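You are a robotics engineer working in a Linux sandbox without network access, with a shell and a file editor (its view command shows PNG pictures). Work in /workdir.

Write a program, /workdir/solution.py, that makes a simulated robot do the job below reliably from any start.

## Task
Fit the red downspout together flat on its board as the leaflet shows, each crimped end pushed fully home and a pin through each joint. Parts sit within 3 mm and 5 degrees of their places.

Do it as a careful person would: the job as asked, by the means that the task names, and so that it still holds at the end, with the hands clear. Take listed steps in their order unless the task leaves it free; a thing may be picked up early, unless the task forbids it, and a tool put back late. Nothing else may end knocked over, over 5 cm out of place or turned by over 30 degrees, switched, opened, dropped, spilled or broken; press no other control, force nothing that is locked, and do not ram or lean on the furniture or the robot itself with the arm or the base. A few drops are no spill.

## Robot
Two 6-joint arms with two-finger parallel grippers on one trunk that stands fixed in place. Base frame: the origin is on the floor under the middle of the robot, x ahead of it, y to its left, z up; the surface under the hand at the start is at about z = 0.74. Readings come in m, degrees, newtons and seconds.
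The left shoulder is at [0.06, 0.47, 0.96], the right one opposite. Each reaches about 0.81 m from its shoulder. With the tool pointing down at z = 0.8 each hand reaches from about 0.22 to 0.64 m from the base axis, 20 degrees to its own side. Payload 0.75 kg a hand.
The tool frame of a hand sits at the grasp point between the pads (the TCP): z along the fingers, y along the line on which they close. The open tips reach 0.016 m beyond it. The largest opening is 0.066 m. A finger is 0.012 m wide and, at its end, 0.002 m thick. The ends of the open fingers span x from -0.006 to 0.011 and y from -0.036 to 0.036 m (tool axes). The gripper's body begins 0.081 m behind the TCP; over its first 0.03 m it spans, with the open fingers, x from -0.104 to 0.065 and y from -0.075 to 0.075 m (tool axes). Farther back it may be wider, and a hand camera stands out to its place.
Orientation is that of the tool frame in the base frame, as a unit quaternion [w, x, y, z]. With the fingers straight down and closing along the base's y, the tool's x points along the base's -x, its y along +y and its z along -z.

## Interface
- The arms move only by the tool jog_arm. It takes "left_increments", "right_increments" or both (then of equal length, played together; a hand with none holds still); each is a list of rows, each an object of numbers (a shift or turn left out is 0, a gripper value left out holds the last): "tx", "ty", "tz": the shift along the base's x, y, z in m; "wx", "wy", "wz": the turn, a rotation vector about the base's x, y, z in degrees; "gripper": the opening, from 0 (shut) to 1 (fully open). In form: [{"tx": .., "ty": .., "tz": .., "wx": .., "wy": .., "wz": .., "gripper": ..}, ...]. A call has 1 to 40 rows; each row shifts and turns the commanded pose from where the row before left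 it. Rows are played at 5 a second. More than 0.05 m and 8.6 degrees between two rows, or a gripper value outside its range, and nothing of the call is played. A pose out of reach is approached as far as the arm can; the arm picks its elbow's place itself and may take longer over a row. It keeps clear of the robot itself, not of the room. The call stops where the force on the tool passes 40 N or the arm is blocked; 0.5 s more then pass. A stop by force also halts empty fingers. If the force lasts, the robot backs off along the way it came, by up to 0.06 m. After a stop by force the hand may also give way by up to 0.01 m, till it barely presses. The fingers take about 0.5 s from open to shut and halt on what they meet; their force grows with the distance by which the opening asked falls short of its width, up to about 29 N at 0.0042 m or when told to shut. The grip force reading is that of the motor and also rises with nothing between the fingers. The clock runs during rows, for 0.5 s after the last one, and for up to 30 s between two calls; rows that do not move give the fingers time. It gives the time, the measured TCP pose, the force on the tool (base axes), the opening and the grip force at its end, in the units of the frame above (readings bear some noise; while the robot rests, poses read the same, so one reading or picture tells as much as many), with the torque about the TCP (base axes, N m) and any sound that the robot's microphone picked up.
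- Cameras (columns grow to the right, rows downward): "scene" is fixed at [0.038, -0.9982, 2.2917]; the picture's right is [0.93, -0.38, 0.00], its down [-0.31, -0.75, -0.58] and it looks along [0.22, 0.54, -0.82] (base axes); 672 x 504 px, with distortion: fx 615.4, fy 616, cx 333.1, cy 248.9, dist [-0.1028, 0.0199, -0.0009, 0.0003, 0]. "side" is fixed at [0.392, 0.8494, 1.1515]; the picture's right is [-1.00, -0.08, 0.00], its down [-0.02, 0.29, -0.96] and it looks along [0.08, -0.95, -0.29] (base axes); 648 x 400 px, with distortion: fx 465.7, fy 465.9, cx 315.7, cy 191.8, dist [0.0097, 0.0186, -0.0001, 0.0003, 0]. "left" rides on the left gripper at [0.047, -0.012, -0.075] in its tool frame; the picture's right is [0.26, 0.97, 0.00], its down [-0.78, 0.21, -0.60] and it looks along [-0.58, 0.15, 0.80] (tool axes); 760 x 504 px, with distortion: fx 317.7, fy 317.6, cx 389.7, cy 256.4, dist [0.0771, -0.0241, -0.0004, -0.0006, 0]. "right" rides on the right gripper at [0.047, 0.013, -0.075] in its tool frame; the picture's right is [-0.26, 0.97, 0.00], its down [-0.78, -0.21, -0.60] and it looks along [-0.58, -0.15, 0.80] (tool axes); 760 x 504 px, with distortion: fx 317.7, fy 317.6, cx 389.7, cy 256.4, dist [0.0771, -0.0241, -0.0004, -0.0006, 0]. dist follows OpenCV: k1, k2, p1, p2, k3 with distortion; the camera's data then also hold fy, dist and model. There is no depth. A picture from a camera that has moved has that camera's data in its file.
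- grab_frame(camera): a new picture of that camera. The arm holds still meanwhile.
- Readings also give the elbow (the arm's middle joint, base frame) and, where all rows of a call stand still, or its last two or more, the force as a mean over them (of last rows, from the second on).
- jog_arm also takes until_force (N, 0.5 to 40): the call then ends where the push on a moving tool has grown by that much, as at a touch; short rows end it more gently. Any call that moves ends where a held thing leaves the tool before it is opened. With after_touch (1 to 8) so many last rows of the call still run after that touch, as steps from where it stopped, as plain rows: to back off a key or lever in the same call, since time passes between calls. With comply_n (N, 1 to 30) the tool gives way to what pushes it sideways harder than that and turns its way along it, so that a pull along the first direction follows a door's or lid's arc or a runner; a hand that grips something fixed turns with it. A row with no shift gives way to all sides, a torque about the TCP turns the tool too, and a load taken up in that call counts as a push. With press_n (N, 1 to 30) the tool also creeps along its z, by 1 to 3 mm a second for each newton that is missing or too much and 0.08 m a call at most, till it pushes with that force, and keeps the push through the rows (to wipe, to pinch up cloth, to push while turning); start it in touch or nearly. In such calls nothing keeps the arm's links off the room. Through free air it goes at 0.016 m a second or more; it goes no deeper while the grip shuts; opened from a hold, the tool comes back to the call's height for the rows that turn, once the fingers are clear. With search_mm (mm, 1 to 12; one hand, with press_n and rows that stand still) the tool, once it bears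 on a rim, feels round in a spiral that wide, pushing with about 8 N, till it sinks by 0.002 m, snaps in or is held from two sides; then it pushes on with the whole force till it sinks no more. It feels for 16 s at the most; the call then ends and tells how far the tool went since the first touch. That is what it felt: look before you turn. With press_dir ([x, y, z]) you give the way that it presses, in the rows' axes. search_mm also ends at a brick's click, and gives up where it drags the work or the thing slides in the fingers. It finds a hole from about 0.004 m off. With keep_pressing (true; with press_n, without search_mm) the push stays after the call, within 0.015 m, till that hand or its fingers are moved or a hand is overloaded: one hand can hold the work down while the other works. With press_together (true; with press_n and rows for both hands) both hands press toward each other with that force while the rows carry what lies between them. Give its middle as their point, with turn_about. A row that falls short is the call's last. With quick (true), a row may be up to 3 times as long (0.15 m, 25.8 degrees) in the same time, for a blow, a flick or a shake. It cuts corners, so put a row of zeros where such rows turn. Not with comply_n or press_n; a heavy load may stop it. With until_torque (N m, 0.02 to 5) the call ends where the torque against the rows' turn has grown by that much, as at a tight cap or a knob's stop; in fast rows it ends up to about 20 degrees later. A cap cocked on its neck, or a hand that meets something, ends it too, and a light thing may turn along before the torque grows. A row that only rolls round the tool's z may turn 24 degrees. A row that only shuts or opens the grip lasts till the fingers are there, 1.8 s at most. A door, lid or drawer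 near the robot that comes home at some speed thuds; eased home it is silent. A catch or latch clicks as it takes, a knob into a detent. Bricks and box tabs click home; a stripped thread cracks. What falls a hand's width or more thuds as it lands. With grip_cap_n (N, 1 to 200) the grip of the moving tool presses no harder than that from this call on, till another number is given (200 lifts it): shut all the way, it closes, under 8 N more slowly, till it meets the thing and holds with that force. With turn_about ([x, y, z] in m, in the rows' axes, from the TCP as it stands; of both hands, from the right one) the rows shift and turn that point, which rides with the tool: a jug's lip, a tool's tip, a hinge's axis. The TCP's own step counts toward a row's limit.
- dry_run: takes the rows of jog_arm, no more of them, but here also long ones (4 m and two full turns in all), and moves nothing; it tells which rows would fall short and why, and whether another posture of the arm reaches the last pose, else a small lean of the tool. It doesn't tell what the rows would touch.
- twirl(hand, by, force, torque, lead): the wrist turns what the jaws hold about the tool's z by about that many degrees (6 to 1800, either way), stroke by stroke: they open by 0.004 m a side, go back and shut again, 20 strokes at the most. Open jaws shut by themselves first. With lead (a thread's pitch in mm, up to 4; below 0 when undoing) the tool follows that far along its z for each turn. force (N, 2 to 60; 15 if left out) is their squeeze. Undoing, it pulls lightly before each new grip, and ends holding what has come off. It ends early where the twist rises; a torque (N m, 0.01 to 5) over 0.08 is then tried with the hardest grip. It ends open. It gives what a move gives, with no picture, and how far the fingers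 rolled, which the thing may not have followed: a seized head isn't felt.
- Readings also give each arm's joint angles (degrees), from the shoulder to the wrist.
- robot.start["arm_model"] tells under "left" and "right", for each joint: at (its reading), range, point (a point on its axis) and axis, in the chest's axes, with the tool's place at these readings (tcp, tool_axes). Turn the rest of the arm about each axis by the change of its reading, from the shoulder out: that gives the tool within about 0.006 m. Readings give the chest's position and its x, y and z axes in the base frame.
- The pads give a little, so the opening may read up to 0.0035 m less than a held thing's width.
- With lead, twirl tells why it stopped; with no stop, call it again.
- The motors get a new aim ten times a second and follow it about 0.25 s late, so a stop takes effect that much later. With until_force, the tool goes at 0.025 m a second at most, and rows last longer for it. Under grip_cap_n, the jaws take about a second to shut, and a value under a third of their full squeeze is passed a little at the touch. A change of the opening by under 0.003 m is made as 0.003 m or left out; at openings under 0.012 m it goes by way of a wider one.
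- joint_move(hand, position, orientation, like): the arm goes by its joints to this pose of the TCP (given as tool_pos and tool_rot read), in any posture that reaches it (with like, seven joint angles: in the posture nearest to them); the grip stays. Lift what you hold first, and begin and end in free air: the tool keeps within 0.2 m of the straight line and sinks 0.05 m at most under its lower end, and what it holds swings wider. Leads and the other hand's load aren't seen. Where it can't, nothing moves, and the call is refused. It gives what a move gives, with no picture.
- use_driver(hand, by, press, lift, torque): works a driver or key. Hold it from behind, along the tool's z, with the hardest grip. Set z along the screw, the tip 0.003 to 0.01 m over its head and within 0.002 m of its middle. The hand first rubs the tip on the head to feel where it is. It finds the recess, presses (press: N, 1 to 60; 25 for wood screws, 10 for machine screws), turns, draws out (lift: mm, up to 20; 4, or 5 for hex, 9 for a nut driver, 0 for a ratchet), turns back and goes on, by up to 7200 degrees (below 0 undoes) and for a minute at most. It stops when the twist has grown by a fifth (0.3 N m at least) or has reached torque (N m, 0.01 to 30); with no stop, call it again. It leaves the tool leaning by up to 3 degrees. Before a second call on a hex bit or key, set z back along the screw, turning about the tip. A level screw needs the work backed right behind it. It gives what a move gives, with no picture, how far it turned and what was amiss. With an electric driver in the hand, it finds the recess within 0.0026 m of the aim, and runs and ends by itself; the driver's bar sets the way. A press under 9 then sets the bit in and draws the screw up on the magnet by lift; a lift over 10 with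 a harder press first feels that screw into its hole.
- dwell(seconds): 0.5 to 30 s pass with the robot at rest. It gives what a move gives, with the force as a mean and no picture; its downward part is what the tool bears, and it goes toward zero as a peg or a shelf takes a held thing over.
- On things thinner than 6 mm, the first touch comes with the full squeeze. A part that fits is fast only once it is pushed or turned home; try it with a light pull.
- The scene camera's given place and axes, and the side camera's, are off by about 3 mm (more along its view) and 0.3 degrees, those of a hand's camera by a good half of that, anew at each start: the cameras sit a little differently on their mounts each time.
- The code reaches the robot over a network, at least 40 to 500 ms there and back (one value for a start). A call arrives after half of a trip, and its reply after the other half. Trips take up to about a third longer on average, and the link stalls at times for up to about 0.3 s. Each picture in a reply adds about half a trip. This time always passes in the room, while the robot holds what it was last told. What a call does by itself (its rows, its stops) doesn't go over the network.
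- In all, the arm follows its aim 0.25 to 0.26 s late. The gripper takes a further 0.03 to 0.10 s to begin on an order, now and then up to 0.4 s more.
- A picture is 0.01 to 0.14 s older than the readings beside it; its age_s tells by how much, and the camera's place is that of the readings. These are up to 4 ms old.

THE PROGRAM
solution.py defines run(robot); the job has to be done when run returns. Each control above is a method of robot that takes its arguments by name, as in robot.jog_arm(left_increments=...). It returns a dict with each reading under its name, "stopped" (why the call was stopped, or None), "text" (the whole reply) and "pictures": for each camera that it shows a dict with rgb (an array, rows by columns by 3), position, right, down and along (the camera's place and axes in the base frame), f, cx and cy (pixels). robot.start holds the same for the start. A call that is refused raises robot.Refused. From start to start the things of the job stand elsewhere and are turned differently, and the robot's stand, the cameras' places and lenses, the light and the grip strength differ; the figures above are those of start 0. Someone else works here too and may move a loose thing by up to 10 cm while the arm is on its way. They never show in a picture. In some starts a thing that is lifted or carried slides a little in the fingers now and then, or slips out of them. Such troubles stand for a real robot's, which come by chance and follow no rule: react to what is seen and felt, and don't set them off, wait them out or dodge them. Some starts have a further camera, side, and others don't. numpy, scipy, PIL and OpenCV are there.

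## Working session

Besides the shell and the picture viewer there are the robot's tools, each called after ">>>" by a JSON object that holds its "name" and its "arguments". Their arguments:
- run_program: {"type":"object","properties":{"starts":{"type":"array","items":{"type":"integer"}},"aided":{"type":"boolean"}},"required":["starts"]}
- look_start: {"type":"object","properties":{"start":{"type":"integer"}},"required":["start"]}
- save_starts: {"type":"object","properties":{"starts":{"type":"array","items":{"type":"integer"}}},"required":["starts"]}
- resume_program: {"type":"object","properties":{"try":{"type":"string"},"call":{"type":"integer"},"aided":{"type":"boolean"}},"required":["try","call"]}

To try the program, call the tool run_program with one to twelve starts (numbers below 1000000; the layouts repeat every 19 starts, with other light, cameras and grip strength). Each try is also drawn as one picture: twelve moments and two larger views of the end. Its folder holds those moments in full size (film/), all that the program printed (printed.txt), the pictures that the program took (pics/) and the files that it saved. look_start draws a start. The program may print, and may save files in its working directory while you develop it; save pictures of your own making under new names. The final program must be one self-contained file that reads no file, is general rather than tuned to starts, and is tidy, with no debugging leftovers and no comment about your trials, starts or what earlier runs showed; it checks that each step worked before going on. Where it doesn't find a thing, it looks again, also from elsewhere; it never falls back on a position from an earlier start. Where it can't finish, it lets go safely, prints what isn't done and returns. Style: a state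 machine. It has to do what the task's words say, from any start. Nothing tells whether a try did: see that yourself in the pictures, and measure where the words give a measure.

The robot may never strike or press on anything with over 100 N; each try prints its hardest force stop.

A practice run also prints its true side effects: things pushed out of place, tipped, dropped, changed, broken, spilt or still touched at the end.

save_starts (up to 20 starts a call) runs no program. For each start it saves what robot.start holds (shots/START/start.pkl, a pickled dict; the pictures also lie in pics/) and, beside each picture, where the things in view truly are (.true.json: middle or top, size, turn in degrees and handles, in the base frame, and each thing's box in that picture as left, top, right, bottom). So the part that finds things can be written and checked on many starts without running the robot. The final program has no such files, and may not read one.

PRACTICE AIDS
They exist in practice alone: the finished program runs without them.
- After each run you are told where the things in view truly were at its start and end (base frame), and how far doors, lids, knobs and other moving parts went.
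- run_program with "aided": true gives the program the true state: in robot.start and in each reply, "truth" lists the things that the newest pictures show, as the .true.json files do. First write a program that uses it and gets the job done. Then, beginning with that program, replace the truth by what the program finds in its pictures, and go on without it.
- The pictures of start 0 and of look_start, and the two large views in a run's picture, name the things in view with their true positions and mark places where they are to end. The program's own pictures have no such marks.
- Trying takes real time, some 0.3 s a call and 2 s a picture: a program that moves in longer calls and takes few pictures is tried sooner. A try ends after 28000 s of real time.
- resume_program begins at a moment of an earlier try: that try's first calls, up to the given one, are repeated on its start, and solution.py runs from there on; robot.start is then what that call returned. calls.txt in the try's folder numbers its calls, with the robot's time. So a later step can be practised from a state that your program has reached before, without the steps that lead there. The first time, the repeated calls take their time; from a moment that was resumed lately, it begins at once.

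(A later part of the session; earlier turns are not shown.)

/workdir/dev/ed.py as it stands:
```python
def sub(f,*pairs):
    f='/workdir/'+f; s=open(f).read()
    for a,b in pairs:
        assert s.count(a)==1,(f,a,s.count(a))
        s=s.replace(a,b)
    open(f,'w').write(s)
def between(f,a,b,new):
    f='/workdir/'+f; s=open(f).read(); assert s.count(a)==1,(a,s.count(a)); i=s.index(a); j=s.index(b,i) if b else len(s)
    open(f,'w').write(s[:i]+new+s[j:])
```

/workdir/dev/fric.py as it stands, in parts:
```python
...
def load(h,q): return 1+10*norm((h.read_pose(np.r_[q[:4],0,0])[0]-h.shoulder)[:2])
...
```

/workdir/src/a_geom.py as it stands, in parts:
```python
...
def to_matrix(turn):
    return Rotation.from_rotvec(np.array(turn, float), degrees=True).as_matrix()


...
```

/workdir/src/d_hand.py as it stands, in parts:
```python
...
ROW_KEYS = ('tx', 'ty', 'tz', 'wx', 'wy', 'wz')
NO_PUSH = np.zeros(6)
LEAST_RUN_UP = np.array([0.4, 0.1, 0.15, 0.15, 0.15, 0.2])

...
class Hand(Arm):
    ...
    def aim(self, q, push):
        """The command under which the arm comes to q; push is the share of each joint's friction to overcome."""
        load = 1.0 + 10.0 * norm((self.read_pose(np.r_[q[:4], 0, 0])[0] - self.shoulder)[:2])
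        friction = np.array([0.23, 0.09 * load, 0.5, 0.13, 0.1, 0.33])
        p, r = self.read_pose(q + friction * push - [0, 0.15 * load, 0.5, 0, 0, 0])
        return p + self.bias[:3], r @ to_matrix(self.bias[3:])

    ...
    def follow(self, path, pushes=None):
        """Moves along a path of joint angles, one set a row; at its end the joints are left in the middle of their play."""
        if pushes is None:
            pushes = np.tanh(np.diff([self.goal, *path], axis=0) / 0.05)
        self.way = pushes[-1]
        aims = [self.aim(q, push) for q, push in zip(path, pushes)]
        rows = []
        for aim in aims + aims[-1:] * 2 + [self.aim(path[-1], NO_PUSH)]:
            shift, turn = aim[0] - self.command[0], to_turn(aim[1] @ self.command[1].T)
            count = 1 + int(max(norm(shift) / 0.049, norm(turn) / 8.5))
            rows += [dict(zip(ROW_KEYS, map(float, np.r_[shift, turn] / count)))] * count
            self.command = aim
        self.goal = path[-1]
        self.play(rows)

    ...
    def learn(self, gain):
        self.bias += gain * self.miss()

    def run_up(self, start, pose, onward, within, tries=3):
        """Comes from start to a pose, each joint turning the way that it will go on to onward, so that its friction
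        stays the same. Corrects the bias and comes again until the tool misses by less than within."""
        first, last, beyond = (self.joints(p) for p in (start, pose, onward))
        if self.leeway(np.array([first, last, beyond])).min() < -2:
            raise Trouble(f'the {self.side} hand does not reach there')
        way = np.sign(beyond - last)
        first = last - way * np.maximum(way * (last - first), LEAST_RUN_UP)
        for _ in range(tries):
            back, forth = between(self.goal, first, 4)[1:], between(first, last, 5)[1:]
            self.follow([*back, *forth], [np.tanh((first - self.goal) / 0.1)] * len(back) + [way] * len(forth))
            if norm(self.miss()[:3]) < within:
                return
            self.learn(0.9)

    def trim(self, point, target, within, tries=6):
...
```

```bash
cd /workdir; python - <<'E'
import pickle
L=pickle.load(open('runs/030_start113/log.pkl','rb'))
for n,k,kw,r in L[200:203]:
    print(n,k,str(kw)[:600]); print(r['text']); print(list(r))
E
head -5 runs/033_start113/calls.txt; cat runs/033_start113/printed.txt | cut -c1-220; cat runs/033_start117/printed.txt | cut -c1-220
```

```text
201 grab_frame {'camera': 'left'}
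taken
['stopped', 'text', 'taken', 'truth']
202 jog_arm {'left_increments': [{'tx': -0.0036315272433760093, 'ty': 0.0054578826527777735, 'tz': 0.002958027492543147, 'wx': 1.4242225580878025, 'wy': -1.2237194936437343, 'wz': -2.569760281518084}, {'tx': -0.0023171989327629428, 'ty': 0.0024474461322305935, 'tz': -0.0006817088272088601, 'wx': 1.4807120409608445, 'wy': -0.8093866852198349, 'wz': -2.390598993041972}, {'tx': -0.002406920485829689, 'ty': 0.002561069302983318, 'tz': -0.0007059321564494292, 'wx': 1.5181948616966765, 'wy': -0.8233954415402935, 'wz': -2.487234859382941}, {'tx': -0.002539683631575862, 'ty': 0.002714987082164111, 'tz': -0.000741
time_s: 516.0
left_tool_pos: [0.3049, 0.2708, 0.9015]
left_tool_rot: [0.001, 0.991, 0.136, -0.016]
left_force: [3.3, -3.2, -1.2]
left_wrist_torque: [-0.02, -0.08, 0.04]
left_width: 0.0658
left_gripper_force: 0.0
left_joint angles: [38.3, 1.0, 0.0, 120.8, 1.5, 59.4, -126.9]
left_elbow: [0.1111, 0.43, 1.259]
right_tool_pos: [0.2818, -0.5189, 1.053]
right_tool_rot: [0.01, 0.023, 1.0, -0.003]
right_force: [0.4, 0.2, 0.3]
right_wrist_torque: [-0.01, 0.0, -0.02]
right_width: 0.0658
right_gripper_force: 0.0
right_joint angles: [-12.3, -25.8, 0.0, 116.4, -0.1, 88.3, -9.8]
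right_elbow: [-0.0151, -0.4539, 1.256]
left joints allow a turn about the tool's z of: [40.0, -300.0]
chest position: [-0.0003, 0.0002, 0.9601]
chest axes: [[1.0, 0.0, 0.0], [0.0, 1.0, 0.0], [0.0, 0.0, 1.0]]
['stopped', 'text', 'time_s', 'left_tool_pos', 'left_tool_rot', 'left_force', 'left_wrist_torque', 'left_width', 'left_gripper_force', 'left_joint angles', 'left_elbow', 'right_tool_pos', 'right_tool_rot', 'right_force', 'right_wrist_torque', 'right_width', 'right_gripper_force', 'right_joint angles', 'right_elbow', "left joints allow a turn about the tool's z of", 'chest position', 'chest axes', 'truth']
203 jog_arm {'left_increments': [{'tx': -0.0033758097792436215, 'ty': 0.0029525415118360487, 'tz': -0.0006540047605975152, 'wx': 0.2721035278146962, 'wy': 0.3075318714948473, 'wz': -2.8935326414904226}, {'tx': -0.0033167740907265597, 'ty': 0.0029108066944684152, 'tz': -0.0006417216142790005, 'wx': 0.25003037029831704, 'wy': 0.3171926724776216, 'wz': -2.841003127136733}, {'tx': 0.0062756618151824095, 'ty': -0.005900442941032924, 'tz': -0.017330940248994064, 'wx': 0.20825301240984045, 'wy': 0.2881233666962527, 'wz': 0.3104767879835132}, {'tx': 0.004164029698064231, 'ty': -0.0031365662097990743, 'tz': -0.014
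time_s: 518.0
left_tool_pos: [0.3066, 0.2699, 0.8732]
left_tool_rot: [-0.006, 0.995, 0.092, -0.021]
left_force: [-1.6, 2.0, -0.8]
left_wrist_torque: [-0.03, -0.07, -0.05]
left_width: 0.0658
left_gripper_force: 0.1
left_joint angles: [38.4, 5.0, 0.0, 122.1, 1.4, 55.0, -131.9]
left_elbow: [0.1271, 0.4171, 1.254]
right_tool_pos: [0.2818, -0.5189, 1.053]
right_tool_rot: [0.01, 0.023, 1.0, -0.003]
right_force: [0.0, -0.8, -0.3]
right_wrist_torque: [0.0, 0.01, -0.03]
right_width: 0.0658
right_gripper_force: 0.1
right_joint angles: [-12.3, -25.8, 0.0, 116.4, -0.1, 88.3, -9.8]
right_elbow: [-0.0151, -0.4539, 1.256]
left joints allow a turn about the tool's z of: [40.0, -300.0]
chest position: [-0.0003, 0.0002, 0.9601]
chest axes: [[1.0, 0.0, 0.0], [0.0, 1.0, 0.0], [0.0, 0.0, 1.0]]
['stopped', 'text', 'time_s', 'left_tool_pos', 'left_tool_rot', 'left_force', 'left_wrist_torque', 'left_width', 'left_gripper_force', 'left_joint angles', 'left_elbow', 'right_tool_pos', 'right_tool_rot', 'right_force', 'right_wrist_torque', 'right_width', 'right_gripper_force', 'right_joint angles', 'right_elbow', "left joints allow a turn about the tool's z of", 'chest position', 'chest axes', 'truth']
1 1.4 s jog_arm
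2 2.6 s jog_arm
3 3.8 s jog_arm
4 5.0 s jog_arm
5 6.2 s jog_arm
s24 mean [350.38  96.14 956.08] sd [0.89 0.85 1.32] dsd [0.79 0.72 1.12] F [-4.85  5.82 -1.32] [0.52 0.49 0.55]
s8 mean [349.87  95.43 956.89] sd [0.71 0.71 0.9 ] dsd [0.56 0.61 0.66] F [-5.17  5.99 -1.35] [0.64 0.57 0.54]
s4 mean [350.51  95.39 959.1 ] sd [0.48 0.5  0.84] dsd [0.3  0.43 0.58] F [-5.05  6.17 -1.41] [0.57 0.55 0.62]
s2 mean [350.22  95.36 954.81] sd [0.39 0.52 2.84] dsd [0.3  0.55 0.52] F [-5.13  5.97 -1.34] [0.49 0.48 0.61]
s1 mean [350.6   95.53 955.14] sd [0.41 0.34 2.92] dsd [0.35 0.36 0.5 ] F [-5.05  5.98 -1.4 ] [0.48 0.71 0.49]
s0.5 mean [350.71  95.84 950.5 ] sd [0.42 0.43 5.24] dsd [0.4  0.48 0.64] F [-4.73  5.7  -1.07] [0.8  0.78 0.58]
s8 still6 mean [350.7   95.58 942.73] sd [0.7 0.9 1. ] dsd [0.55 0.72 0.56] F [-4.74  5.65 -1.08] [0.42 0.71 0.55]
s2 still6 mean [350.58  95.61 938.7 ] sd [0.52 0.53 2.73] dsd [0.31 0.52 0.53] F [-4.77  5.69 -0.79] [0.39 0.55 0.49]
ease mean [350.27  95.82 932.03] sd [0.4  0.42 1.35] dsd [0.38 0.41 0.51] F [-5.01  5.79 -0.83] [0.48 0.55 0.37]
still mean [351.56  95.42 929.97] sd [0.48 0.29 0.11] dsd [0.05 0.04 0.07] F [-2.83  3.33 -0.17] [0.9  1.21 0.48]
[[ 0.   0.1  0.3  0.4  0.5  0.6  0.8  0.9  1.   1.   1.1  1.2  1.3  1.4  1.4  1.5  1.5  1.4  1.4  1.5]
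 [ 0.  -0.1 -0.2 -0.2 -0.3 -0.4 -0.4 -0.5 -0.6 -0.7 -0.7 -0.8 -0.8 -0.8 -0.9 -0.9 -0.9 -0.8 -0.8 -0.8]
 [ 0.   0.1  0.1  0.2  0.2  0.3  0.3  0.3  0.1  0.1  0.1  0.1  0.1  0.1  0.1  0.1  0.1  0.4  0.3  0.3]]
tiny mean [354.21  92.74 927.49] sd [1.67 1.76 1.66] dsd [0.2  0.18 0.44] F [-3.92  4.6  -0.32] [1.13 1.42 0.78]
[[ 0.   0.   0.1  0.2  0.3  0.9  1.   1.1  1.7  1.8  1.9  2.   2.3  3.2  3.3  3.5  4.4  4.8  4.9  4.8]
 [ 0.  -0.1 -0.2 -0.4 -0.6 -1.4 -1.5 -1.6 -1.9 -2.1 -2.1 -2.6 -2.9 -3.6 -3.8 -3.9 -4.7 -5.2 -5.2 -5.4]
 [ 0.   0.   0.  -0.9 -1.  -1.6 -1.6 -1.6 -2.4 -2.6 -2.6 -4.4 -4.4 -3.2 -4.  -3.9 -4.  -4.1 -4.3 -5.6]]
one mean [362.47  83.09 918.55] sd [3.21 3.89 3.28] dsd [0.29 0.42 0.39] F [-5.26  6.27 -0.97] [0.59 0.5  0.55]
[[  0.    0.3   1.5   1.7   2.2   3.1   3.6   4.5   4.7   5.4   6.1   6.6   7.2   7.4   8.3   8.4   8.5   8.6  10.3  11. ]
 [  0.    0.   -1.9  -2.   -2.5  -3.6  -4.5  -5.5  -5.9  -6.7  -7.4  -8.   -8.8  -8.9 -10.3 -10.2 -10.3 -10.4 -12.4 -12.8]
 [  0.   -1.8  -1.7  -1.7  -2.8  -3.   -4.   -4.1  -5.4  -5.4  -6.5  -7.8  -8.1  -8.5  -8.8  -9.7  -9.8  -9.7 -10.  -10.2]]
s8 again mean [368.01  77.8  914.58] sd [0.38 0.49 0.82] dsd [0.24 0.28 0.51] F [-5.5   6.49 -0.96] [0.37 0.47 0.5 ]
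s24 mean [412.03 110.5  919.47] sd [0.49 0.34 0.5 ] dsd [0.2  0.2  0.48] F [-6.65  6.45 -1.35] [0.49 0.32 0.59]
s8 mean [412.92 110.71 920.74] sd [0.27 0.31 0.7 ] dsd [0.25 0.27 0.39] F [-6.71  6.79 -1.36] [0.37 0.57 0.61]
s4 mean [413.36 110.87 922.71] sd [0.24 0.19 0.51] dsd [0.19 0.21 0.2 ] F [-6.67  6.88 -1.33] [0.48 0.48 0.43]
s2 mean [413.38 110.97 918.6 ] sd [0.3  0.23 2.96] dsd [0.24 0.2  0.24] F [-6.85  7.1  -1.22] [0.55 0.54 0.49]
s1 mean [413.44 111.   919.  ] sd [0.29 0.34 2.78] dsd [0.28 0.37 0.32] F [-6.86  6.85 -1.33] [0.64 0.45 0.48]
s0.5 mean [413.21 111.33 914.45] sd [0.32 0.28 5.05] dsd [0.31 0.29 0.26] F [-6.96  6.96 -1.24] [0.53 0.36 0.59]
s8 still6 mean [413.36 111.27 906.61] sd [0.31 0.24 0.69] dsd [0.32 0.26 0.29] F [-6.59  6.3  -1.03] [0.51 0.4  0.45]
s2 still6 mean [413.36 111.06 902.38] sd [0.23 0.21 2.92] dsd [0.2  0.18 0.29] F [-6.45  6.57 -0.72] [0.51 0.35 0.37]
ease mean [413.15 111.5  895.77] sd [0.32 0.35 1.14] dsd [0.26 0.27 0.42] F [-6.52  6.67 -0.64] [0.59 0.58 0.52]
still mean [413.64 110.87 893.95] sd [0.41 0.41 0.11] dsd [0.08 0.04 0.09] F [-3.74  3.97  0.1 ] [1.29 1.41 0.71]
[[ 0.   0.3  0.5  0.6  0.7  0.8  1.   1.1  1.1  1.2  1.3  1.3  1.4  1.4  1.4  1.5  1.5  1.2  1.3  1.3]
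 [ 0.  -0.1 -0.2 -0.4 -0.5 -0.6 -0.7 -0.7 -0.8 -0.9 -1.  -1.  -1.1 -1.1 -1.2 -1.2 -1.2 -1.3 -1.3 -1.3]
 [ 0.  -0.5 -0.4 -0.3 -0.3 -0.3 -0.3 -0.3 -0.3 -0.3 -0.3 -0.3 -0.3 -0.4 -0.4 -0.4 -0.4 -0.5 -0.5 -0.5]]
tiny mean [416.26 108.24 890.81] sd [1.68 1.63 1.96] dsd [0.21 0.18 0.24] F [-6.1   6.09 -0.22] [0.98 0.84 0.65]
[[ 0.   0.1  0.2  1.2  1.3  1.6  1.7  2.2  2.3  2.4  2.6  3.6  3.6  3.7  4.3  4.5  4.6  4.8  5.   5.5]
 [ 0.  -0.1 -0.3 -0.9 -1.  -1.2 -1.4 -2.  -2.1 -2.2 -2.4 -3.5 -3.6 -3.7 -3.9 -4.2 -4.2 -4.6 -4.7 -5.2]
 [ 0.  -0.2 -0.3 -1.  -1.1 -1.6 -1.5 -2.3 -2.3 -2.4 -3.2 -3.4 -3.9 -4.  -4.8 -4.8 -5.  -6.  -6.  -6. ]]
one mean [425.51  99.05 882.1 ] sd [3.46 3.38 2.92] dsd [0.26 0.3  0.38] F [-7.24  7.17 -0.55] [0.48 0.59 0.56]
[[  0.    1.1   1.2   1.9   2.    3.    3.8   4.3   5.3   5.4   6.6   6.7   7.6   7.7   8.5   8.9   9.4  10.3  10.8  11.7]
 [  0.   -0.8  -0.9  -2.1  -2.1  -2.8  -3.8  -4.2  -5.4  -5.5  -6.3  -6.3  -7.3  -7.4  -8.3  -8.6  -9.2 -10.3 -10.4 -11.3]
 [  0.   -0.6  -0.5  -1.7  -1.7  -3.   -3.2  -4.2  -4.1  -4.   -5.1  -5.   -6.6  -6.5  -7.   -7.4  -7.9  -8.3  -9.4  -9.7]]
s8 again mean [430.96  93.67 878.03] sd [0.29 0.23 0.63] dsd [0.21 0.18 0.32] F [-7.57  7.48 -0.35] [0.52 0.47 0.62]
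```

```bash
cd /workdir; cat > solution.py <<'E'
import numpy as np
def run(robot):
    def go(w,n=40):
        r=robot.jog_arm(left_increments=[dict(wz=w)]*n); return r['left_joint angles'][6]
    print(go(1.0,5))
    for w in (.04,.04,.14,.14,.06,.06,.004,.004,.004,.014,.014,.014,.016,.016,.016): print(w,go(w))
E
```

```text
(no output)
```

>>> {"name": "run_program", "arguments": {"starts": [113]}}

```text
start 113: the program ran to its end; ended at 131 s after 16 calls; force stops 0; side effects: none; picture: runs/034_start113/film.png
truly, at the start (base frame, m): red elbow middle [0.339, 0.246, 0.792], turned 115.0 degrees; short red pipe middle [0.456, -0.103, 0.792], turned 96.0 degrees; red elbow middle [0.534, 0.243, 0.792], turned -15.0 degrees; long red pipe middle [0.585, -0.139, 0.792], turned -90.0 degrees; red elbow middle [0.549, -0.46, 0.792], turned -90.0 degrees; medium red pipe middle [0.377, -0.385, 0.792], turned 154.0 degrees; sheet pin middle [0.444, 0.025, 0.758], turned 43.0 degrees; sheet pin middle [0.426, -0.217, 0.758], turned -134.0 degrees; sheet pin middle [0.524, -0.198, 0.758], turned 87.0 degrees; sheet pin middle [0.421, -0.014, 0.758], turned 176.0 degrees; sheet pin middle [0.529, -0.024, 0.758], turned -148.0 degrees; downspout kit board middle [0.45, -0.1, 0.755], turned -90.0 degrees
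truly, at the end (base frame, m): red elbow middle [0.339, 0.246, 0.792], turned 115.0 degrees; short red pipe middle [0.456, -0.103, 0.792], turned 96.0 degrees; red elbow middle [0.534, 0.243, 0.792], turned -15.0 degrees; long red pipe middle [0.585, -0.139, 0.792], turned -90.0 degrees; red elbow middle [0.549, -0.46, 0.792], turned -90.0 degrees; medium red pipe middle [0.377, -0.385, 0.792], turned 154.0 degrees; sheet pin middle [0.444, 0.025, 0.758], turned 43.0 degrees; sheet pin middle [0.426, -0.217, 0.758], turned -134.0 degrees; sheet pin middle [0.524, -0.198, 0.758], turned 87.0 degrees; sheet pin middle [0.421, -0.014, 0.758], turned 176.0 degrees; sheet pin middle [0.529, -0.024, 0.758], turned -148.0 degrees; downspout kit board middle [0.45, -0.1, 0.755], turned -90.0 degrees
64.9
0.04 66.5
0.04 68.2
0.14 73.8
0.14 79.2
0.06 81.5
0.06 83.7
0.004 83.8
0.004 83.8
0.004 83.8
0.014 84.5
0.014 84.9
0.014 85.2
0.016 86.0
0.016 86.8
0.016 87.4
```

```bash
cd /workdir; grep -n "slide\|PUSH\|TROUBLE" runs/030_start113/printed.txt | cut -c1-330; cat dev/jq.py; cat dev/sim.py | head -60
```

```text
19:99 [532s] PUSH A left lean25 tw0 tilt0 w57/66 lift0.0 cost5.0 [  0.513   0.086 -15.682]->[  0.51    0.047 344.096]
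22:       slide 38.4/-0.5/1/z0.0 30.7/1.7/0/z1.7 30.5/-0.6/-0/z0.4 23.2/-1.8/0/z1.0 17.7/-1.4/-1/z1.5 4.6/0.9/0/z1.0 -0.4/1.0/-0/z0.5
26:121 [612s] PUSH A left lean25 tw0 tilt0 w57/66 lift0.0 cost5.0 [  0.51    0.044 -15.233]->[  0.513   0.041 342.976]
29:       slide 6.2/1.4/-2/z0.0 2.1/3.7/-0/z1.5 -0.5/1.3/-0/z1.3
43:178 [829s] PUSH S left lean12 tw0 tilt0 w57/66 lift0.0 cost0.4 [  0.406   0.07  -17.323]->[  0.445   0.059 -16.357]
46:       slide 39.7/3.8/2/z0.0 30.9/2.1/0/z4.1 30.1/0.6/-0/z3.0 32.0/1.1/-0/z-0.5 30.7/0.3/0/z-0.1 23.8/-2.2/-0/z1.3 15.0/0.7/0/z0.2 6.4/1.0/0/z0.2 -0.6/-1.3/-0/z1.9
56:224 [997s] PUSH B left lean12 tw0 tilt0 w57/66 lift0.0 cost2.0 [  0.346   0.17  -91.769]->[  0.38    0.162 -91.666]
59:       slide 35.4/1.1/0/z0.0 30.7/-0.3/0/z3.8 32.8/0.2/-0/z0.6 30.3/0.3/0/z2.4 30.9/-1.1/-0/z-0.3 23.6/3.6/0/z0.5 15.6/1.6/-0/z0.4 6.2/0.6/0/z-0.2 -1.2/-0.9/-0/z0.3
61:  !! TROUBLE 246 the short pipe is not where it was
75:318 [1269s] PUSH B left lean12 tw0 tilt0 w57/66 lift0.0 cost2.0 [  0.379   0.176 -95.146]->[  0.421   0.169 265.087]
78:       slide 43.0/8.8/1/z0.0 31.2/1.6/0/z2.9 31.4/-2.3/-0/z0.9 32.3/-0.5/-0/z1.2 31.2/0.7/-0/z1.3 22.2/2.7/1/z-0.1 16.6/0.2/0/z0.3 7.1/0.6/-0/z2.3 -0.8/-0.2/-0/z1.4
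80:  !! TROUBLE 342 the short pipe is not where it was
94:415 [1560s] PUSH B left lean12 tw0 tilt0 w57/66 lift0.0 cost2.0 [   0.434    0.194 -101.835]->[  0.469   0.18  258.93 ]
97:       slide 38.8/5.0/1/z0.0 30.4/-0.8/0/z3.1 28.2/1.1/0/z2.6 33.4/-1.7/-0/z-0.2 31.2/-0.1/0/z2.0 23.6/2.5/0/z-0.2 14.9/0.9/0/z1.8 5.6/0.4/-0/z-0.3 -1.0/-0.6/-0/z-0.2
99:  !! TROUBLE 439 the short pipe is not where it was
113:511 [1853s] PUSH B left lean12 tw0 tilt0 w57/66 lift0.0 cost2.1 [   0.486    0.208 -108.488]->[  0.519   0.186 252.213]
116:       slide 40.4/1.7/1/z0.0 31.7/1.2/0/z4.8 30.1/0.8/0/z2.3 32.1/0.8/0/z0.0 29.6/0.3/0/z-0.1 23.9/-1.7/-0/z1.2 14.4/-1.2/-0/z0.1 7.5/-1.2/0/z0.5 -1.9/-1.3/-0/z0.0
126:553 [1982s] PUSH C right lean0 tw0 tilt0 w57/66 lift0.0 cost1.8 [  0.574  -0.272 245.297]->[  0.59   -0.238 246.69 ]
129:       slide 37.2/-0.2/-1/z0.0 32.1/0.2/0/z6.4 31.0/1.5/-0/z0.5 32.2/-0.3/0/z0.4 29.3/1.2/0/z-0.2 23.0/-3.3/-0/z0.2 16.3/0.1/-0/z0.7 5.3/0.8/0/z0.5 -0.3/1.4/0/z3.2 -2.3/3.3/-0/z0.4
133:  !! TROUBLE 576 no way was found to go on
exec(open('/workdir/dev/fric.py').read().split("if __name__")[0])
run,side,a,b=sys.argv[1],sys.argv[2],int(sys.argv[3]),int(sys.argv[4])
h,res=chain(run,side)
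for m in res:
    if a<=m['n']<=b: print(m['n'],len(m['qs'])-1,(h.read_pose(m['q'])[0]*1e3).round(1),'q',m['q'].round(1),'moved',(m['q']-m['last']).round(2),'lag',(m['qs'][-2]-m['q']).round(2),'relax',(m['qs'][-1]-m['q']).round(2),m['w'])
exec(open('/workdir/dev/lib.py').read())
def load(n):
    T=json.load(open(glob.glob(f'/workdir/shots/{n}/pics/*scene.true.json')[0]))['things']
    class R: truth=T
    T=things(R,(0,np.zeros(3))); B=[t for t in T if 'board' in t['name']][0]; board=np.r_[B['p'][:2],B['a']+90]
    kit=make_kit(); P=true_places(T)
    for p in kit:
        c=[q for k,l,q in P if k==p.bend and (k or abs(l-p.length-CRIMP)<.01)]; p.place=max(c,key=lambda q:q[1]*(1 if p is kit[2] else -1))
    return board,kit,[Pin(q) for q in true_pins(T)]
def drawworld(board,kit,pins,move=None,k=600):
    im=np.full((int(.5*k),int(1.0*k),3),255,np.uint8); f=lambda P:(np.c_[.5-to_local(board,P)[:,1],.25-to_local(board,P)[:,0]]*k).astype(np.int32)
    for c,h in((np.zeros(2),BOARD_HALF),(RACK_PLACE[:2],RACK_HALF)): cv2.polylines(im,[f(to_world(board,[[c[0]+a*h[0],c[1]+b*h[1],0] for a,b in((1,1),(1,-1),(-1,-1),(-1,1))]))],True,(150,120,60))
    def d(t,pl,col):
        if isinstance(t,Pin): cv2.polylines(im,[f(to_world(pl,[[-.016,0,0],[.026,0,0]]))],False,col); cv2.polylines(im,[f(to_world(pl,[[-.008,0,0],[.008,0,0]]))],False,col,6)
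        else:
            a=t.points([-HALF_WIDTH],0);b=t.points([HALF_WIDTH],0); cv2.polylines(im,[f(to_world(pl,np.r_[a[:-2],t.points([0],0)[-1:],b[-3::-1]]))],True,col)
    for t in kit+pins: d(t,t.place,(200,0,0))
    if move:
        d(move.thing,move.places[-1],(0,150,0)); cv2.polylines(im,[f(np.array([compose(p,move.thing.middle) for p in move.places]))],False,(0,0,255))
    return im
def simulate(board,kit,pins,hands,ims=None):
    log=[]; worst=0
    for it in range(40):
        pl=Planner(hands,board,kit,pins); built=pl.built(); t0=time.time()
        if not built and not pl.joined(*STEPS[0]) and not pl.workable(kit[3].place): m=pl.lay_anchor()
        elif len(built)<5: m=pl.clear_pin() or pl.fit(*STEPS[len(built)])
        else:
            todo=[i for i in PIN_ORDER if not kit[i].pinned]
            if not todo: return True,log
            m=pl.pin(todo[0])
            if isinstance(m,tuple): kit[todo[0]].pinned=True; pins.remove(m[1]); log.append(f'PIN{m[0].side[0]}{int(m[2].lean[0])}'); continue
        if ims is not None: ims.append(drawworld(board,kit,pins,m))
        if m is None: return False,log
        dt=time.time()-t0; g=m.grasp
        nm='p' if isinstance(m.thing,Pin) else 'BSALCM'[kit.index(m.thing)]
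        log.append(f"{nm}{'>' if m.lift==0 else '^' if m.lift>.05 else '-'}{m.hand.side[0]}{int(g.lean[0])}"+(f't{int(g.twist[0])}' if g.twist[0] else '')+('T' if abs(g.pose[1][0,2,1])>.1 else '')+('E' if .03<g.width[0]<.05 else '')+f'({m.cost:.1f})'+(f'[{dt:.0f}s]' if dt>3 else ''))
        m.thing.place=m.places[-1]
    return False,log
if __name__=='__main__':
    hands=[Arm('left'),Arm('right')]
    for n in map(int,sys.argv[1:]) if len(sys.argv)>1 else range(19):
        ims=[]; t0=time.time(); ok,log=simulate(*load(n),hands,ims); print(n,ok,round(time.time()-t0),*log,flush=True)
    mont(ims,'/workdir/tmp/a.png',3,None,1)
```

```bash
cd /workdir; cat dev/fric.py | head -40; python dev/jq.py 030_start113 left 230 242; echo; python dev/jq.py 030_start113 left 324 337;  echo; python dev/jq.py 030_start113 left 422 434
```

```text
exec(open('/workdir/dev/lib.py').read())
import json
def moves(run,side):
    log=pickle.load(open(f'/workdir/runs/{run}/log.pkl','rb'))
    class R: start=None
    first=[r for n,k,kw,r in log if k=='jog_arm'][0]
    out=[]; cmd=None
    for n,k,kw,r in log:
        if k!='jog_arm' or side+'_increments' not in kw:
            if k=='jog_arm' and cmd is None: R.start=r; h=Hand(side,R); cmd=h.command; q0=h.q
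            continue
        if cmd is None:
            st=pickle.load(open(f'/workdir/runs/{run}/start.pkl','rb')) if 0 else None
            R.start=r; h=Hand(side,R); cmd='late'
        rows=kw[side+'_increments']; h.note(r); out.append((n,rows,h.q.copy(),h.width,r))
    return h,out
def chain(run,side):
    h,out=moves(run,side)
    # commands relative to the first move's end, assumed at aim(q)
    res=[]; cmd=h.aim(out[0][2],NO_PUSH); last=out[0][2]
    for n,rows,q,w,r in out[1:]:
        cs=[cmd]
        for row in rows:
            d=np.array([row.get(k,0) for k in ROW_KEYS]); cmd=(cmd[0]+d[:3],to_matrix(d[3:])@cmd[1]); cs.append(cmd)
        qs=h.read_joints(tuple(map(np.array,zip(*cs))))
        if 'tx' in rows[-1] and len(rows)!=40: res.append(dict(n=n,qs=qs,q=q,last=last,w=w,F=r[side+'_force']))
        last=q
    return h,res
def load(h,q): return 1+10*norm((h.read_pose(np.r_[q[:4],0,0])[0]-h.shoulder)[:2])
def jac(h,q):
    p,r=h.read_pose(q); J=[]
    for e in np.eye(6)*.01:
        p2,r2=h.read_pose(q+e); J.append(np.r_[p2-p,to_turn(r.T@r2)]/.01)
    return np.array(J).T
if __name__=='__main__':
  for run in sys.argv[1:]:
    for side in SIDES:
        h,res=chain(run,side); A=[];b=[];who=[]
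        for m in res:
            if m['w']<.06 or not np.isfinite(m['qs']).all() or h.read_pose(m['q'])[0][2]<.84: continue
230 10 [400.4  82.1 810.6] q [-51.   37.8  82.9   7.6  51.8 -38.6] moved [ 0.49  0.16 -1.16 -0.31  0.99  0.9 ] lag [ 0.03 -1.15 -0.77  0.04  0.49 -0.13] relax [-0.21 -1.83 -0.28  0.17  0.4  -0.46] 0.056
231 10 [398.2  82.  807.4] q [-51.2  37.8  83.5   7.7  51.  -39.4] moved [-0.21  0.04  0.65  0.13 -0.77 -0.74] lag [ 0.24 -0.87 -1.31 -0.03  0.84  0.51] relax [ 0.   -1.55 -0.82  0.1   0.75  0.18] 0.056
232 10 [400.7  81.7 809.1] q [-51.1  37.9  83.    7.8  51.4 -38.5] moved [ 0.16  0.09 -0.52  0.09  0.33  0.87] lag [ 0.19 -0.75 -1.22 -0.1   0.77 -0.03] relax [-0.04 -1.43 -0.73  0.03  0.68 -0.35] 0.056
233 10 [400.3  82.6 806.6] q [-51.   38.2  82.9   7.6  51.5 -39.1] moved [ 0.08  0.31 -0.09 -0.21  0.18 -0.6 ] lag [ 0.07 -0.95 -1.06  0.07  0.54  0.11] relax [-0.16 -1.63 -0.57  0.2   0.45 -0.22] 0.056
234 5 [406.1  76.5 807.2] q [-50.9  39.3  80.8   7.6  52.  -38.4] moved [ 0.06  1.06 -2.08  0.02  0.43  0.74] lag [ 0.45 -1.04 -0.97 -0.06  0.82  0.27] relax [ 0.21 -1.73 -0.49  0.07  0.73 -0.06] 0.056
235 5 [414.2  75.8 807.1] q [-50.3  40.4  78.7   7.3  53.1 -37.7] moved [ 0.69  1.11 -2.12 -0.32  1.11  0.63] lag [ 0.49 -1.06 -1.   -0.04  0.84  0.52] relax [ 0.26 -1.75 -0.51  0.09  0.75  0.19] 0.056
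236 5 [423.4  74.2 806.6] q [-49.5  41.8  76.1   6.9  54.3 -36.4] moved [ 0.73  1.38 -2.57 -0.39  1.18  1.31] lag [ 0.37 -1.29 -0.71  0.11  0.74  0.16] relax [ 0.14 -1.99 -0.22  0.23  0.65 -0.17] 0.056
237 5 [430.9  73.4 807. ] q [-49.   42.8  74.1   6.9  55.3 -35.9] moved [ 0.52  1.02 -2.04 -0.01  1.02  0.53] lag [ 0.32 -1.22 -0.86 -0.03  0.75  0.24] relax [ 0.09 -1.93 -0.38  0.09  0.66 -0.08] 0.056
238 4 [430.9  73.3 807. ] q [-49.   42.8  74.2   6.9  55.1 -35.9] moved [-0.   -0.05  0.1   0.01 -0.15 -0.01] lag [-0.13 -1.59 -0.68  0.17  0.59 -0.19] relax [-0.13 -1.59 -0.68  0.17  0.59 -0.19] 0.056
240 10 [431.4  72.4 865.2] q [-49.   38.   71.    6.2  62.9 -34.7] moved [ 0.04 -4.75 -3.31 -0.4   7.95  1.24] lag [-0.13 -2.45 -1.32  0.02  1.07  0.29] relax [-0.14 -1.74 -0.79  0.15  0.96 -0.04] 0.0661
241 11 [449.9  97.9 918.7] q [-43.3  42.4  52.1  -1.1  87.4 -51.7] moved [  5.72   4.36 -18.93  -7.3   24.48 -16.98] lag [ 0.19 -0.64 -1.38 -0.36  0.75 -0.49] relax [-0.04 -1.39 -0.89 -0.23  0.65 -0.16] 0.0661

324 9 [422.   84.3 806.2] q [-48.6  40.1  79.4   6.   52.3 -31.4] moved [-0.16  4.07  2.24  0.51 -6.1  -0.96] lag [-0.34 -0.93 -0.22  0.17  0.58 -0.62] relax [-0.11 -1.62 -0.74  0.04  0.69 -0.29] 0.0661
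326 10 [435.9  85.8 809.1] q [-47.4  41.1  76.9   5.8  53.4 -30.6] moved [ 1.23  0.98 -2.48 -0.19  1.3   0.82] lag [ 0.29 -1.03 -1.05 -0.24  0.91  0.59] relax [ 0.06 -1.73 -0.57 -0.11  0.82  0.26] 0.056
327 10 [436.9  89.4 807.3] q [-46.9  41.1  77.2   5.3  53.4 -29.8] moved [ 0.5   0.01  0.31 -0.52 -0.03  0.71] lag [-0.03 -0.86 -1.26  0.19  0.75  0.06] relax [-0.26 -1.56 -0.78  0.31  0.66 -0.27] 0.056
328 10 [435.5  88.  807.5] q [-47.3  41.1  77.4   6.   53.2 -30.8] moved [-0.42 -0.08  0.16  0.71 -0.18 -0.93] lag [ 0.11 -0.63 -1.61 -0.14  0.81  0.54] relax [-0.12 -1.33 -1.13 -0.01  0.72  0.21] 0.056
329 10 [436.2  86.6 807.6] q [-47.3  41.4  76.7   5.9  53.6 -30.6] moved [-0.03  0.32 -0.65 -0.11  0.43  0.19] lag [ 0.24 -0.73 -1.3  -0.31  0.41  0.72] relax [ 0.01 -1.43 -0.81 -0.18  0.32  0.39] 0.056
330 5 [444.1  82.  806.2] q [-46.9  43.   73.9   5.3  54.5 -29.2] moved [ 0.44  1.6  -2.77 -0.6   0.87  1.43] lag [ 0.22 -1.02 -1.05  0.08  0.69 -0.05] relax [-0.01 -1.73 -0.56  0.21  0.6  -0.38] 0.056
331 5 [450.   82.2 806.6] q [-46.4  43.8  72.2   5.3  55.6 -29. ] moved [ 0.44  0.85 -1.75  0.01  1.1   0.13] lag [ 0.26 -0.75 -1.57 -0.01  0.72  0.13] relax [ 0.03 -1.47 -1.08  0.12  0.63 -0.2 ] 0.056
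332 5 [458.8  78.5 808.5] q [-46.   45.3  69.    5.1  57.1 -28.5] moved [ 0.43  1.45 -3.18 -0.21  1.53  0.53] lag [ 0.29 -0.71 -1.3  -0.01  0.44  0.2 ] relax [ 0.06 -1.43 -0.81  0.12  0.34 -0.12] 0.056
333 5 [466.4  76.5 807.7] q [-45.5  46.8  66.3   4.9  58.3 -27.8] moved [ 0.45  1.48 -2.71 -0.21  1.22  0.65] lag [ 0.26 -0.68 -1.33  0.    0.36  0.2 ] relax [ 0.03 -1.41 -0.84  0.13  0.27 -0.13] 0.056
334 4 [466.7  76.4 808.6] q [-45.5  46.8  66.    4.9  58.7 -27.8] moved [ 0.01  0.05 -0.29 -0.01  0.34  0.03] lag [-0.14 -1.38 -0.89  0.03  0.39  0.13] relax [-0.14 -1.38 -0.89  0.03  0.39  0.13] 0.056
336 10 [466.3  75.6 866.1] q [-45.5  42.2  63.1   4.3  65.8 -26.7] moved [ 0.   -4.59 -2.97 -0.6   7.35  1.1 ] lag [-0.11 -1.96 -2.22  0.04  1.49  0.35] relax [-0.13 -1.24 -1.68  0.15  1.38  0.03] 0.0658
337 14 [484.9 104.4 916.8] q [-40.3  49.5  39.1  -1.2  93.2 -61.6] moved [  5.24   7.33 -23.99  -5.49  27.36 -34.86] lag [ 0.14 -0.2  -2.55 -0.38  1.48 -0.32] relax [-0.09 -0.98 -2.04 -0.25  1.38  0.02] 0.0658

423 10 [476.3  96.3 811.1] q [-42.7  44.7  69.5   2.7  56.5 -17.8] moved [ 0.74  1.16 -2.91 -0.09  1.96 -0.07] lag [-0.09 -1.06 -1.06  0.24  0.49 -0.26] relax [-0.33 -1.78 -0.57  0.37  0.4  -0.59] 0.056
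424 10 [477.5  93.6 810.5] q [-42.9  45.1  69.    2.8  56.2 -18. ] moved [-0.14  0.34 -0.48  0.08 -0.26 -0.23] lag [-0.07 -1.34 -0.16  0.27  0.12 -0.29] relax [-0.3  -2.06  0.32  0.4   0.04 -0.62] 0.056
425 10 [474.   98.3 807.8] q [-42.7  44.4  70.9   2.8  55.3 -18.2] moved [ 0.11 -0.71  1.89  0.02 -0.88 -0.11] lag [-0.16 -0.93 -1.21  0.28  0.65 -0.23] relax [-0.4  -1.64 -0.73  0.41  0.57 -0.56] 0.056
426 10 [475.4  96.2 810. ] q [-42.8  44.7  69.9   2.9  56.  -17.9] moved [-0.1   0.28 -1.    0.1   0.72  0.3 ] lag [-0.15 -0.83 -1.1   0.19  0.38 -0.48] relax [-0.38 -1.54 -0.62  0.32  0.3  -0.81] 0.056
427 5 [481.1  90.4 807.8] q [-42.8  46.4  67.    2.7  57.  -17.8] moved [ 0.01  1.72 -2.85 -0.21  0.93  0.02] lag [ 0.1  -0.9  -1.21  0.18  0.66 -0.29] relax [-0.13 -1.62 -0.73  0.31  0.57 -0.62] 0.056
428 5 [489.5  88.  809.8] q [-42.4  48.   63.4   2.5  59.2 -17.1] moved [ 0.44  1.64 -3.63 -0.21  2.18  0.74] lag [ 0.07 -0.93 -0.82  0.23  0.15 -0.52] relax [-0.16 -1.67 -0.34  0.37  0.06 -0.85] 0.056
429 5 [498.1  84.3 807.6] q [-42.1  49.9  60.2   2.4  60.1 -17.1] moved [ 0.33  1.91 -3.23 -0.11  0.92  0.03] lag [ 0.03 -1.17 -0.73  0.24  0.59 -0.24] relax [-0.2  -1.91 -0.24  0.37  0.5  -0.57] 0.056
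430 5 [504.4  82.3 807.8] q [-41.8  51.7  56.7   2.3  62.2 -16.5] moved [ 0.28  1.76 -3.52 -0.09  2.17  0.58] lag [-0.01 -1.25 -0.65  0.23  0.32 -0.3 ] relax [-0.25 -1.99 -0.18  0.36  0.24 -0.63] 0.056
431 4 [504.5  82.2 807.8] q [-41.8  51.6  56.8   2.3  62.1 -16.5] moved [ 0.   -0.05  0.1  -0.   -0.16  0.  ] lag [-0.36 -1.56 -0.7   0.31  0.43 -0.73] relax [-0.36 -1.56 -0.7   0.31  0.43 -0.73] 0.056
433 9 [504.9  81.6 864.6] q [-41.8  47.9  52.8   2.   69.7 -16. ] moved [ 0.04 -3.77 -3.95 -0.3   7.62  0.53] lag [-0.37 -2.48 -1.56  0.28  1.1  -0.32] relax [-0.38 -1.73 -1.02  0.35  0.99 -0.64] 0.0661
434 31 [483.6  88.  929.8] q [-50.   31.3  75.5  29.3  54.2  90.7] moved [ -8.29 -16.58  22.68  27.31 -15.48 106.62] lag [-0.65 -2.82  0.5   0.73 -0.05 -0.17] relax [-0.42 -2.12  0.02  0.6   0.05 -0.51] 0.0661
```

```bash
cd /workdir; python - <<'E'
import sys; sys.path.insert(0,'dev')
from ed import *
sub('src/d_hand.py',
("LEAST_RUN_UP = np.array([0.4, 0.1, 0.15, 0.15, 0.15, 0.2])","LEAST_RUN_UP = np.array([0.65, 0.25, 0.35, 0.35, 0.35, 0.4])"),
("np.array([0.23, 0.09 * load","np.array([0.3, 0.09 * load"),
("""            rows += [dict(zip(ROW_KEYS, map(float, np.r_[shift, turn] / count)))] * count
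            self.command = aim
""","""            shift, turn = (shift / count).round(4), (turn / count).round(2)         # as finely as the robot takes them
            rows += [dict(zip(ROW_KEYS, map(float, np.r_[shift, turn])))] * count
            self.command = self.command[0] + shift * count, to_matrix(turn * count) @ self.command[1]
"""),
("""        for _ in range(tries):
            back, forth = between(self.goal, first, 4)[1:], between(first, last, 5)[1:]
""","""        for gain in (0.8, 0.5, 0.4)[:tries]:
            back, forth = between(self.goal, first, 4)[[1, 2, 3, 3]], between(first, last, 6)[1:]
"""),
("            self.learn(0.9)\n","            self.learn(gain)\n"))
E
grep -n "sink\|PIN \|standing" runs/030_start1{09,15,17}/printed.txt | cut -d/ -f2- | sed 's/printed.txt://' | cut -c1-300
```

```text
030_start109/93:371 [1371s] PIN C right lean35 tw0 [ 0.409 -0.014 90.   ]
030_start109/96:       sink 389 True tip [24.  -0.  27.1] aim [-0.5  0.1] [ 0.1 -0.7  4.9] [-0.4  0.8 -1.3] [ 0.   0.5 -8.5] [  2.    1.9 -12.4]
030_start109/97:     standing [[1]]
030_start109/101:400 [1457s] PIN L left lean35 tw0 [  0.508   0.274 261.   ]
030_start109/104:       sink 418 True tip [24.6  0.1 27.4] aim [-1.4 -0. ] [-0.3 -0.2  7.3] [0.6 0.3 0.3] [ 0.8 -0.6 -7.1] [  1.5  -1.9 -13.3] [  1.6  -2.5 -13.1]
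030_start109/105:     standing [[1]]
030_start109/116:445 [1621s] PIN A left lean35 tw0 [ 0.355  0.124 81.   ]
030_start109/119:       sink 463 True tip [25.8 -0.  28.2] aim [-1.   0.3] [-0.2 -0.5  4.9] [ 0.8 -0.5 -2.9] [  0.8  -0.2 -12.4] [  3.8  -0.6 -13.2]
030_start109/120:     standing [[1]]
030_start109/142:522 [1876s] PIN S left lean35 tw0 [  0.457  -0.052 261.   ]
030_start109/145:       sink 543 True tip [23.5 -0.  26.8] aim [-1.1  0. ] [0.6 0.3 7.1] [-2.4  0.6  1.8] [-2.1  1.1 -2.8] [-1.9  0.3 -8.5] [ -1.6  -0.7 -12.9]
030_start109/146:     standing [[1]]
030_start109/161:585 [2040s] PIN M right lean35 tw0 [ 0.479 -0.094 21.   ]
030_start109/164:       sink 606 False tip [22.8 -0.  26.3] aim [-0.5 -0.4] [-0.5  0.4  3.5] [1.  0.7 1.1] [2.3 1.2 1.2] [2.4 1.6 1.4] [3.5 0.9 1.3]
030_start109/165:       sink 616 True tip [22.8 -0.  26.3] aim [-0.5 -0.5] [ 0.6 -0.4  7.3] [-1.2 -1.6 -0.9] [ 0.6 -1.  -6.7] [  0.3  -0.8 -13.6] [  2.3  -0.4 -13.5]
030_start109/166:     standing [[1]]
030_start109/169:     standing [[1, 1], [1, 1]]
030_start109/171:     standing [[1, 1], [1, 1], [1, 0]]
030_start115/122:405 [1563s] PIN C right lean35 tw0 [ 0.403  0.107 21.   ]
030_start115/125:       sink 425 False tip [23.6  0.  26.7] aim [-0.4 -0.3] [-0.   0.3  4.3] [ 1.6 -0.1  1.5] [2.4 0.6 1.4] [1.2 1.5 1.4] [0.6 2.1 1.3]
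030_start115/126:       sink 438 True tip [24.  0. 27.] aim [-0.6 -0.7] [0.4 0.6 7.6] [ 1.4 -0.2  2.5] [2.7 1.7 1.8] [ 0.1 -0.1  0. ] [-0.4  0.1 -6.3] [  0.1  -0.2 -12.4] [  0.7   1.2 -13.5]
030_start115/127:     standing [[1]]
030_start115/131:449 [1739s] PIN L left lean35 tw0 [  0.478   0.254 240.   ]
030_start115/134:       sink 465 False tip [25.6  0.1 28. ] aim [-0.8 -0.5] [0.1 0.2 5.4] [ 1.6 -0.3  1.7] [ 1.7 -0.4  0.1] [-1.1  1.2 -4.1] [-0.4  1.6 -4.5]
030_start115/135:       sink 476 True tip [25.4  0.1 27.8] aim [-2.1 -1.7] [0.2 0.6 3.5] [-0.5  0.2 -3.9] [-0.5  0.3 -9.4] [  0.8  -0.6 -12.8]
030_start115/136:     standing [[1]]
030_start115/147:505 [1924s] PIN A left lean35 tw10 [  0.347   0.033 348.   ]
030_start115/150:       sink 520 True tip [24.2  0.  27.2] aim [-1.8  0.1] [-0.8  0.1  3.2] [ 0.6 -0.3 -3. ] [  0.9  -0.3 -11. ] [  1.3  -1.2 -13.6]
030_start115/151:     standing [[1]]
030_start115/155:532 [2009s] PIN S left lean30 tw10 [  0.507   0.006 315.   ]
030_start115/158:       sink 551 True tip [24.1  0.  24.3] aim [-1.1  0. ] [0.3 0.5 5.4] [-0.2  1.4 -0.1] [-0.6  1.7 -5.8] [ -0.8   0.6 -10.9] [ -0.1  -0.7 -13.1]
030_start115/159:     standing [[]]
030_start115/174:596 [2206s] PIN M right lean35 tw0 [ 0.352  0.103 39.   ]
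030_start115/177:       sink 616 False tip [24.3  0.  27.5] aim [-0.2  0.3] [-0.3 -0.7  3.6] [ 2.  -0.3  0.5] [ 3.1 -0.1  0.4] [2.7 0.  0.3] [4.2 1.2 0.6]
030_start115/178:       sink 624 False tip [24.3  0.  27.5] aim [-0.2  0.3] [-0.4  0.2  4.8] [2.7 0.8 1.9] [2.4 0.7 1.9] [2.4 0.7 1.9] [ 4.1 -0.   2.1]
030_start115/179:       sink 633 True tip [25.5  0.  28.4] aim [2.1 2.2] [ 0.4 -0.2  3.6] [ 0.  -0.1  0.4] [ 2.3  0.5 -4.8] [  1.5  -0.2 -10.9] [  1.9   1.1 -14.5]
030_start115/180:     standing [[1]]
030_start115/183:     standing [[1, 1], [1, 1]]
030_start115/185:     standing [[1, 1], [1, 1], [1, 1]]
030_start117/75:274 [1074s] PIN C right lean35 tw0 [ 0.37   0.087 21.   ]
030_start117/78:       sink 291 True tip [23.2  0.1 26.7] aim [-0.3 -0.4] [ 0.1 -0.3  4.9] [2.2 0.3 1.5] [2.4 0.4 1.6] [-2.  -0.2 -1. ] [ -0.9   0.6 -10.3] [  0.4   1.5 -13.2]
030_start117/79:     standing [[1]]
030_start117/87:318 [1232s] PIN L left lean35 tw0 [0.469 0.039 0.   ]
030_start117/90:       sink 339 True tip [24.4 -0.  27.2] aim [-0.7 -1.1] [-0.5 -0.4  6.7] [-0.  -0.1 -0.5] [ 0.8 -0.7 -8.1] [  0.9  -0.6 -13.7] [  0.9  -1.6 -13.4]
030_start117/91:     standing [[1]]
030_start117/99:365 [1379s] PIN A left lean35 tw0 [  0.443  -0.084 339.   ]
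030_start117/102:       sink 384 True tip [23.4 -0.  26.8] aim [-2.1  0.3] [0.1 0.6 4. ] [ 0.4 -0.5 -4. ] [ -1.1   0.2 -12.5] [  0.9  -1.3 -13.4]
030_start117/103:     standing [[1]]
030_start117/111:413 [1535s] PIN S left lean35 tw0 [  0.521  -0.035 324.   ]
030_start117/114:       sink 435 True tip [22.6 -0.  26.3] aim [-1.3  0.5] [-2.5 -0.1  3.9] [-1.7 -0.6 -5. ] [ -1.2  -0.8 -13.2] [  1.   -1.4 -13.5]
030_start117/115:     standing [[1]]
030_start117/137:495 [1784s] PIN M right lean35 tw0 [  0.545  -0.135 339.   ]
030_start117/140:       sink 514 False tip [22.8  0.  26.3] aim [-0.1  0.2] [-0.1 -0.8  5. ] [1.1 0.9 0.3] [2.7 1.1 0.3] [2.4 1.1 0.3] [1.5 1.3 0.3] [2.7 1.3 0.4]
030_start117/141:       sink 523 True tip [22.8  0.  26.3] aim [2.9 1.4] [0.2 0.  5.2] [ 0.5 -0.3 -3.4] [ 0.9  0.9 -9.6] [  2.6   0.1 -13.9]
030_start117/142:     standing [[1]]
030_start117/145:     standing [[1, 1], [1, 1]]
030_start117/147:     standing [[1, 1], [1, 1], [1, 1]]
```

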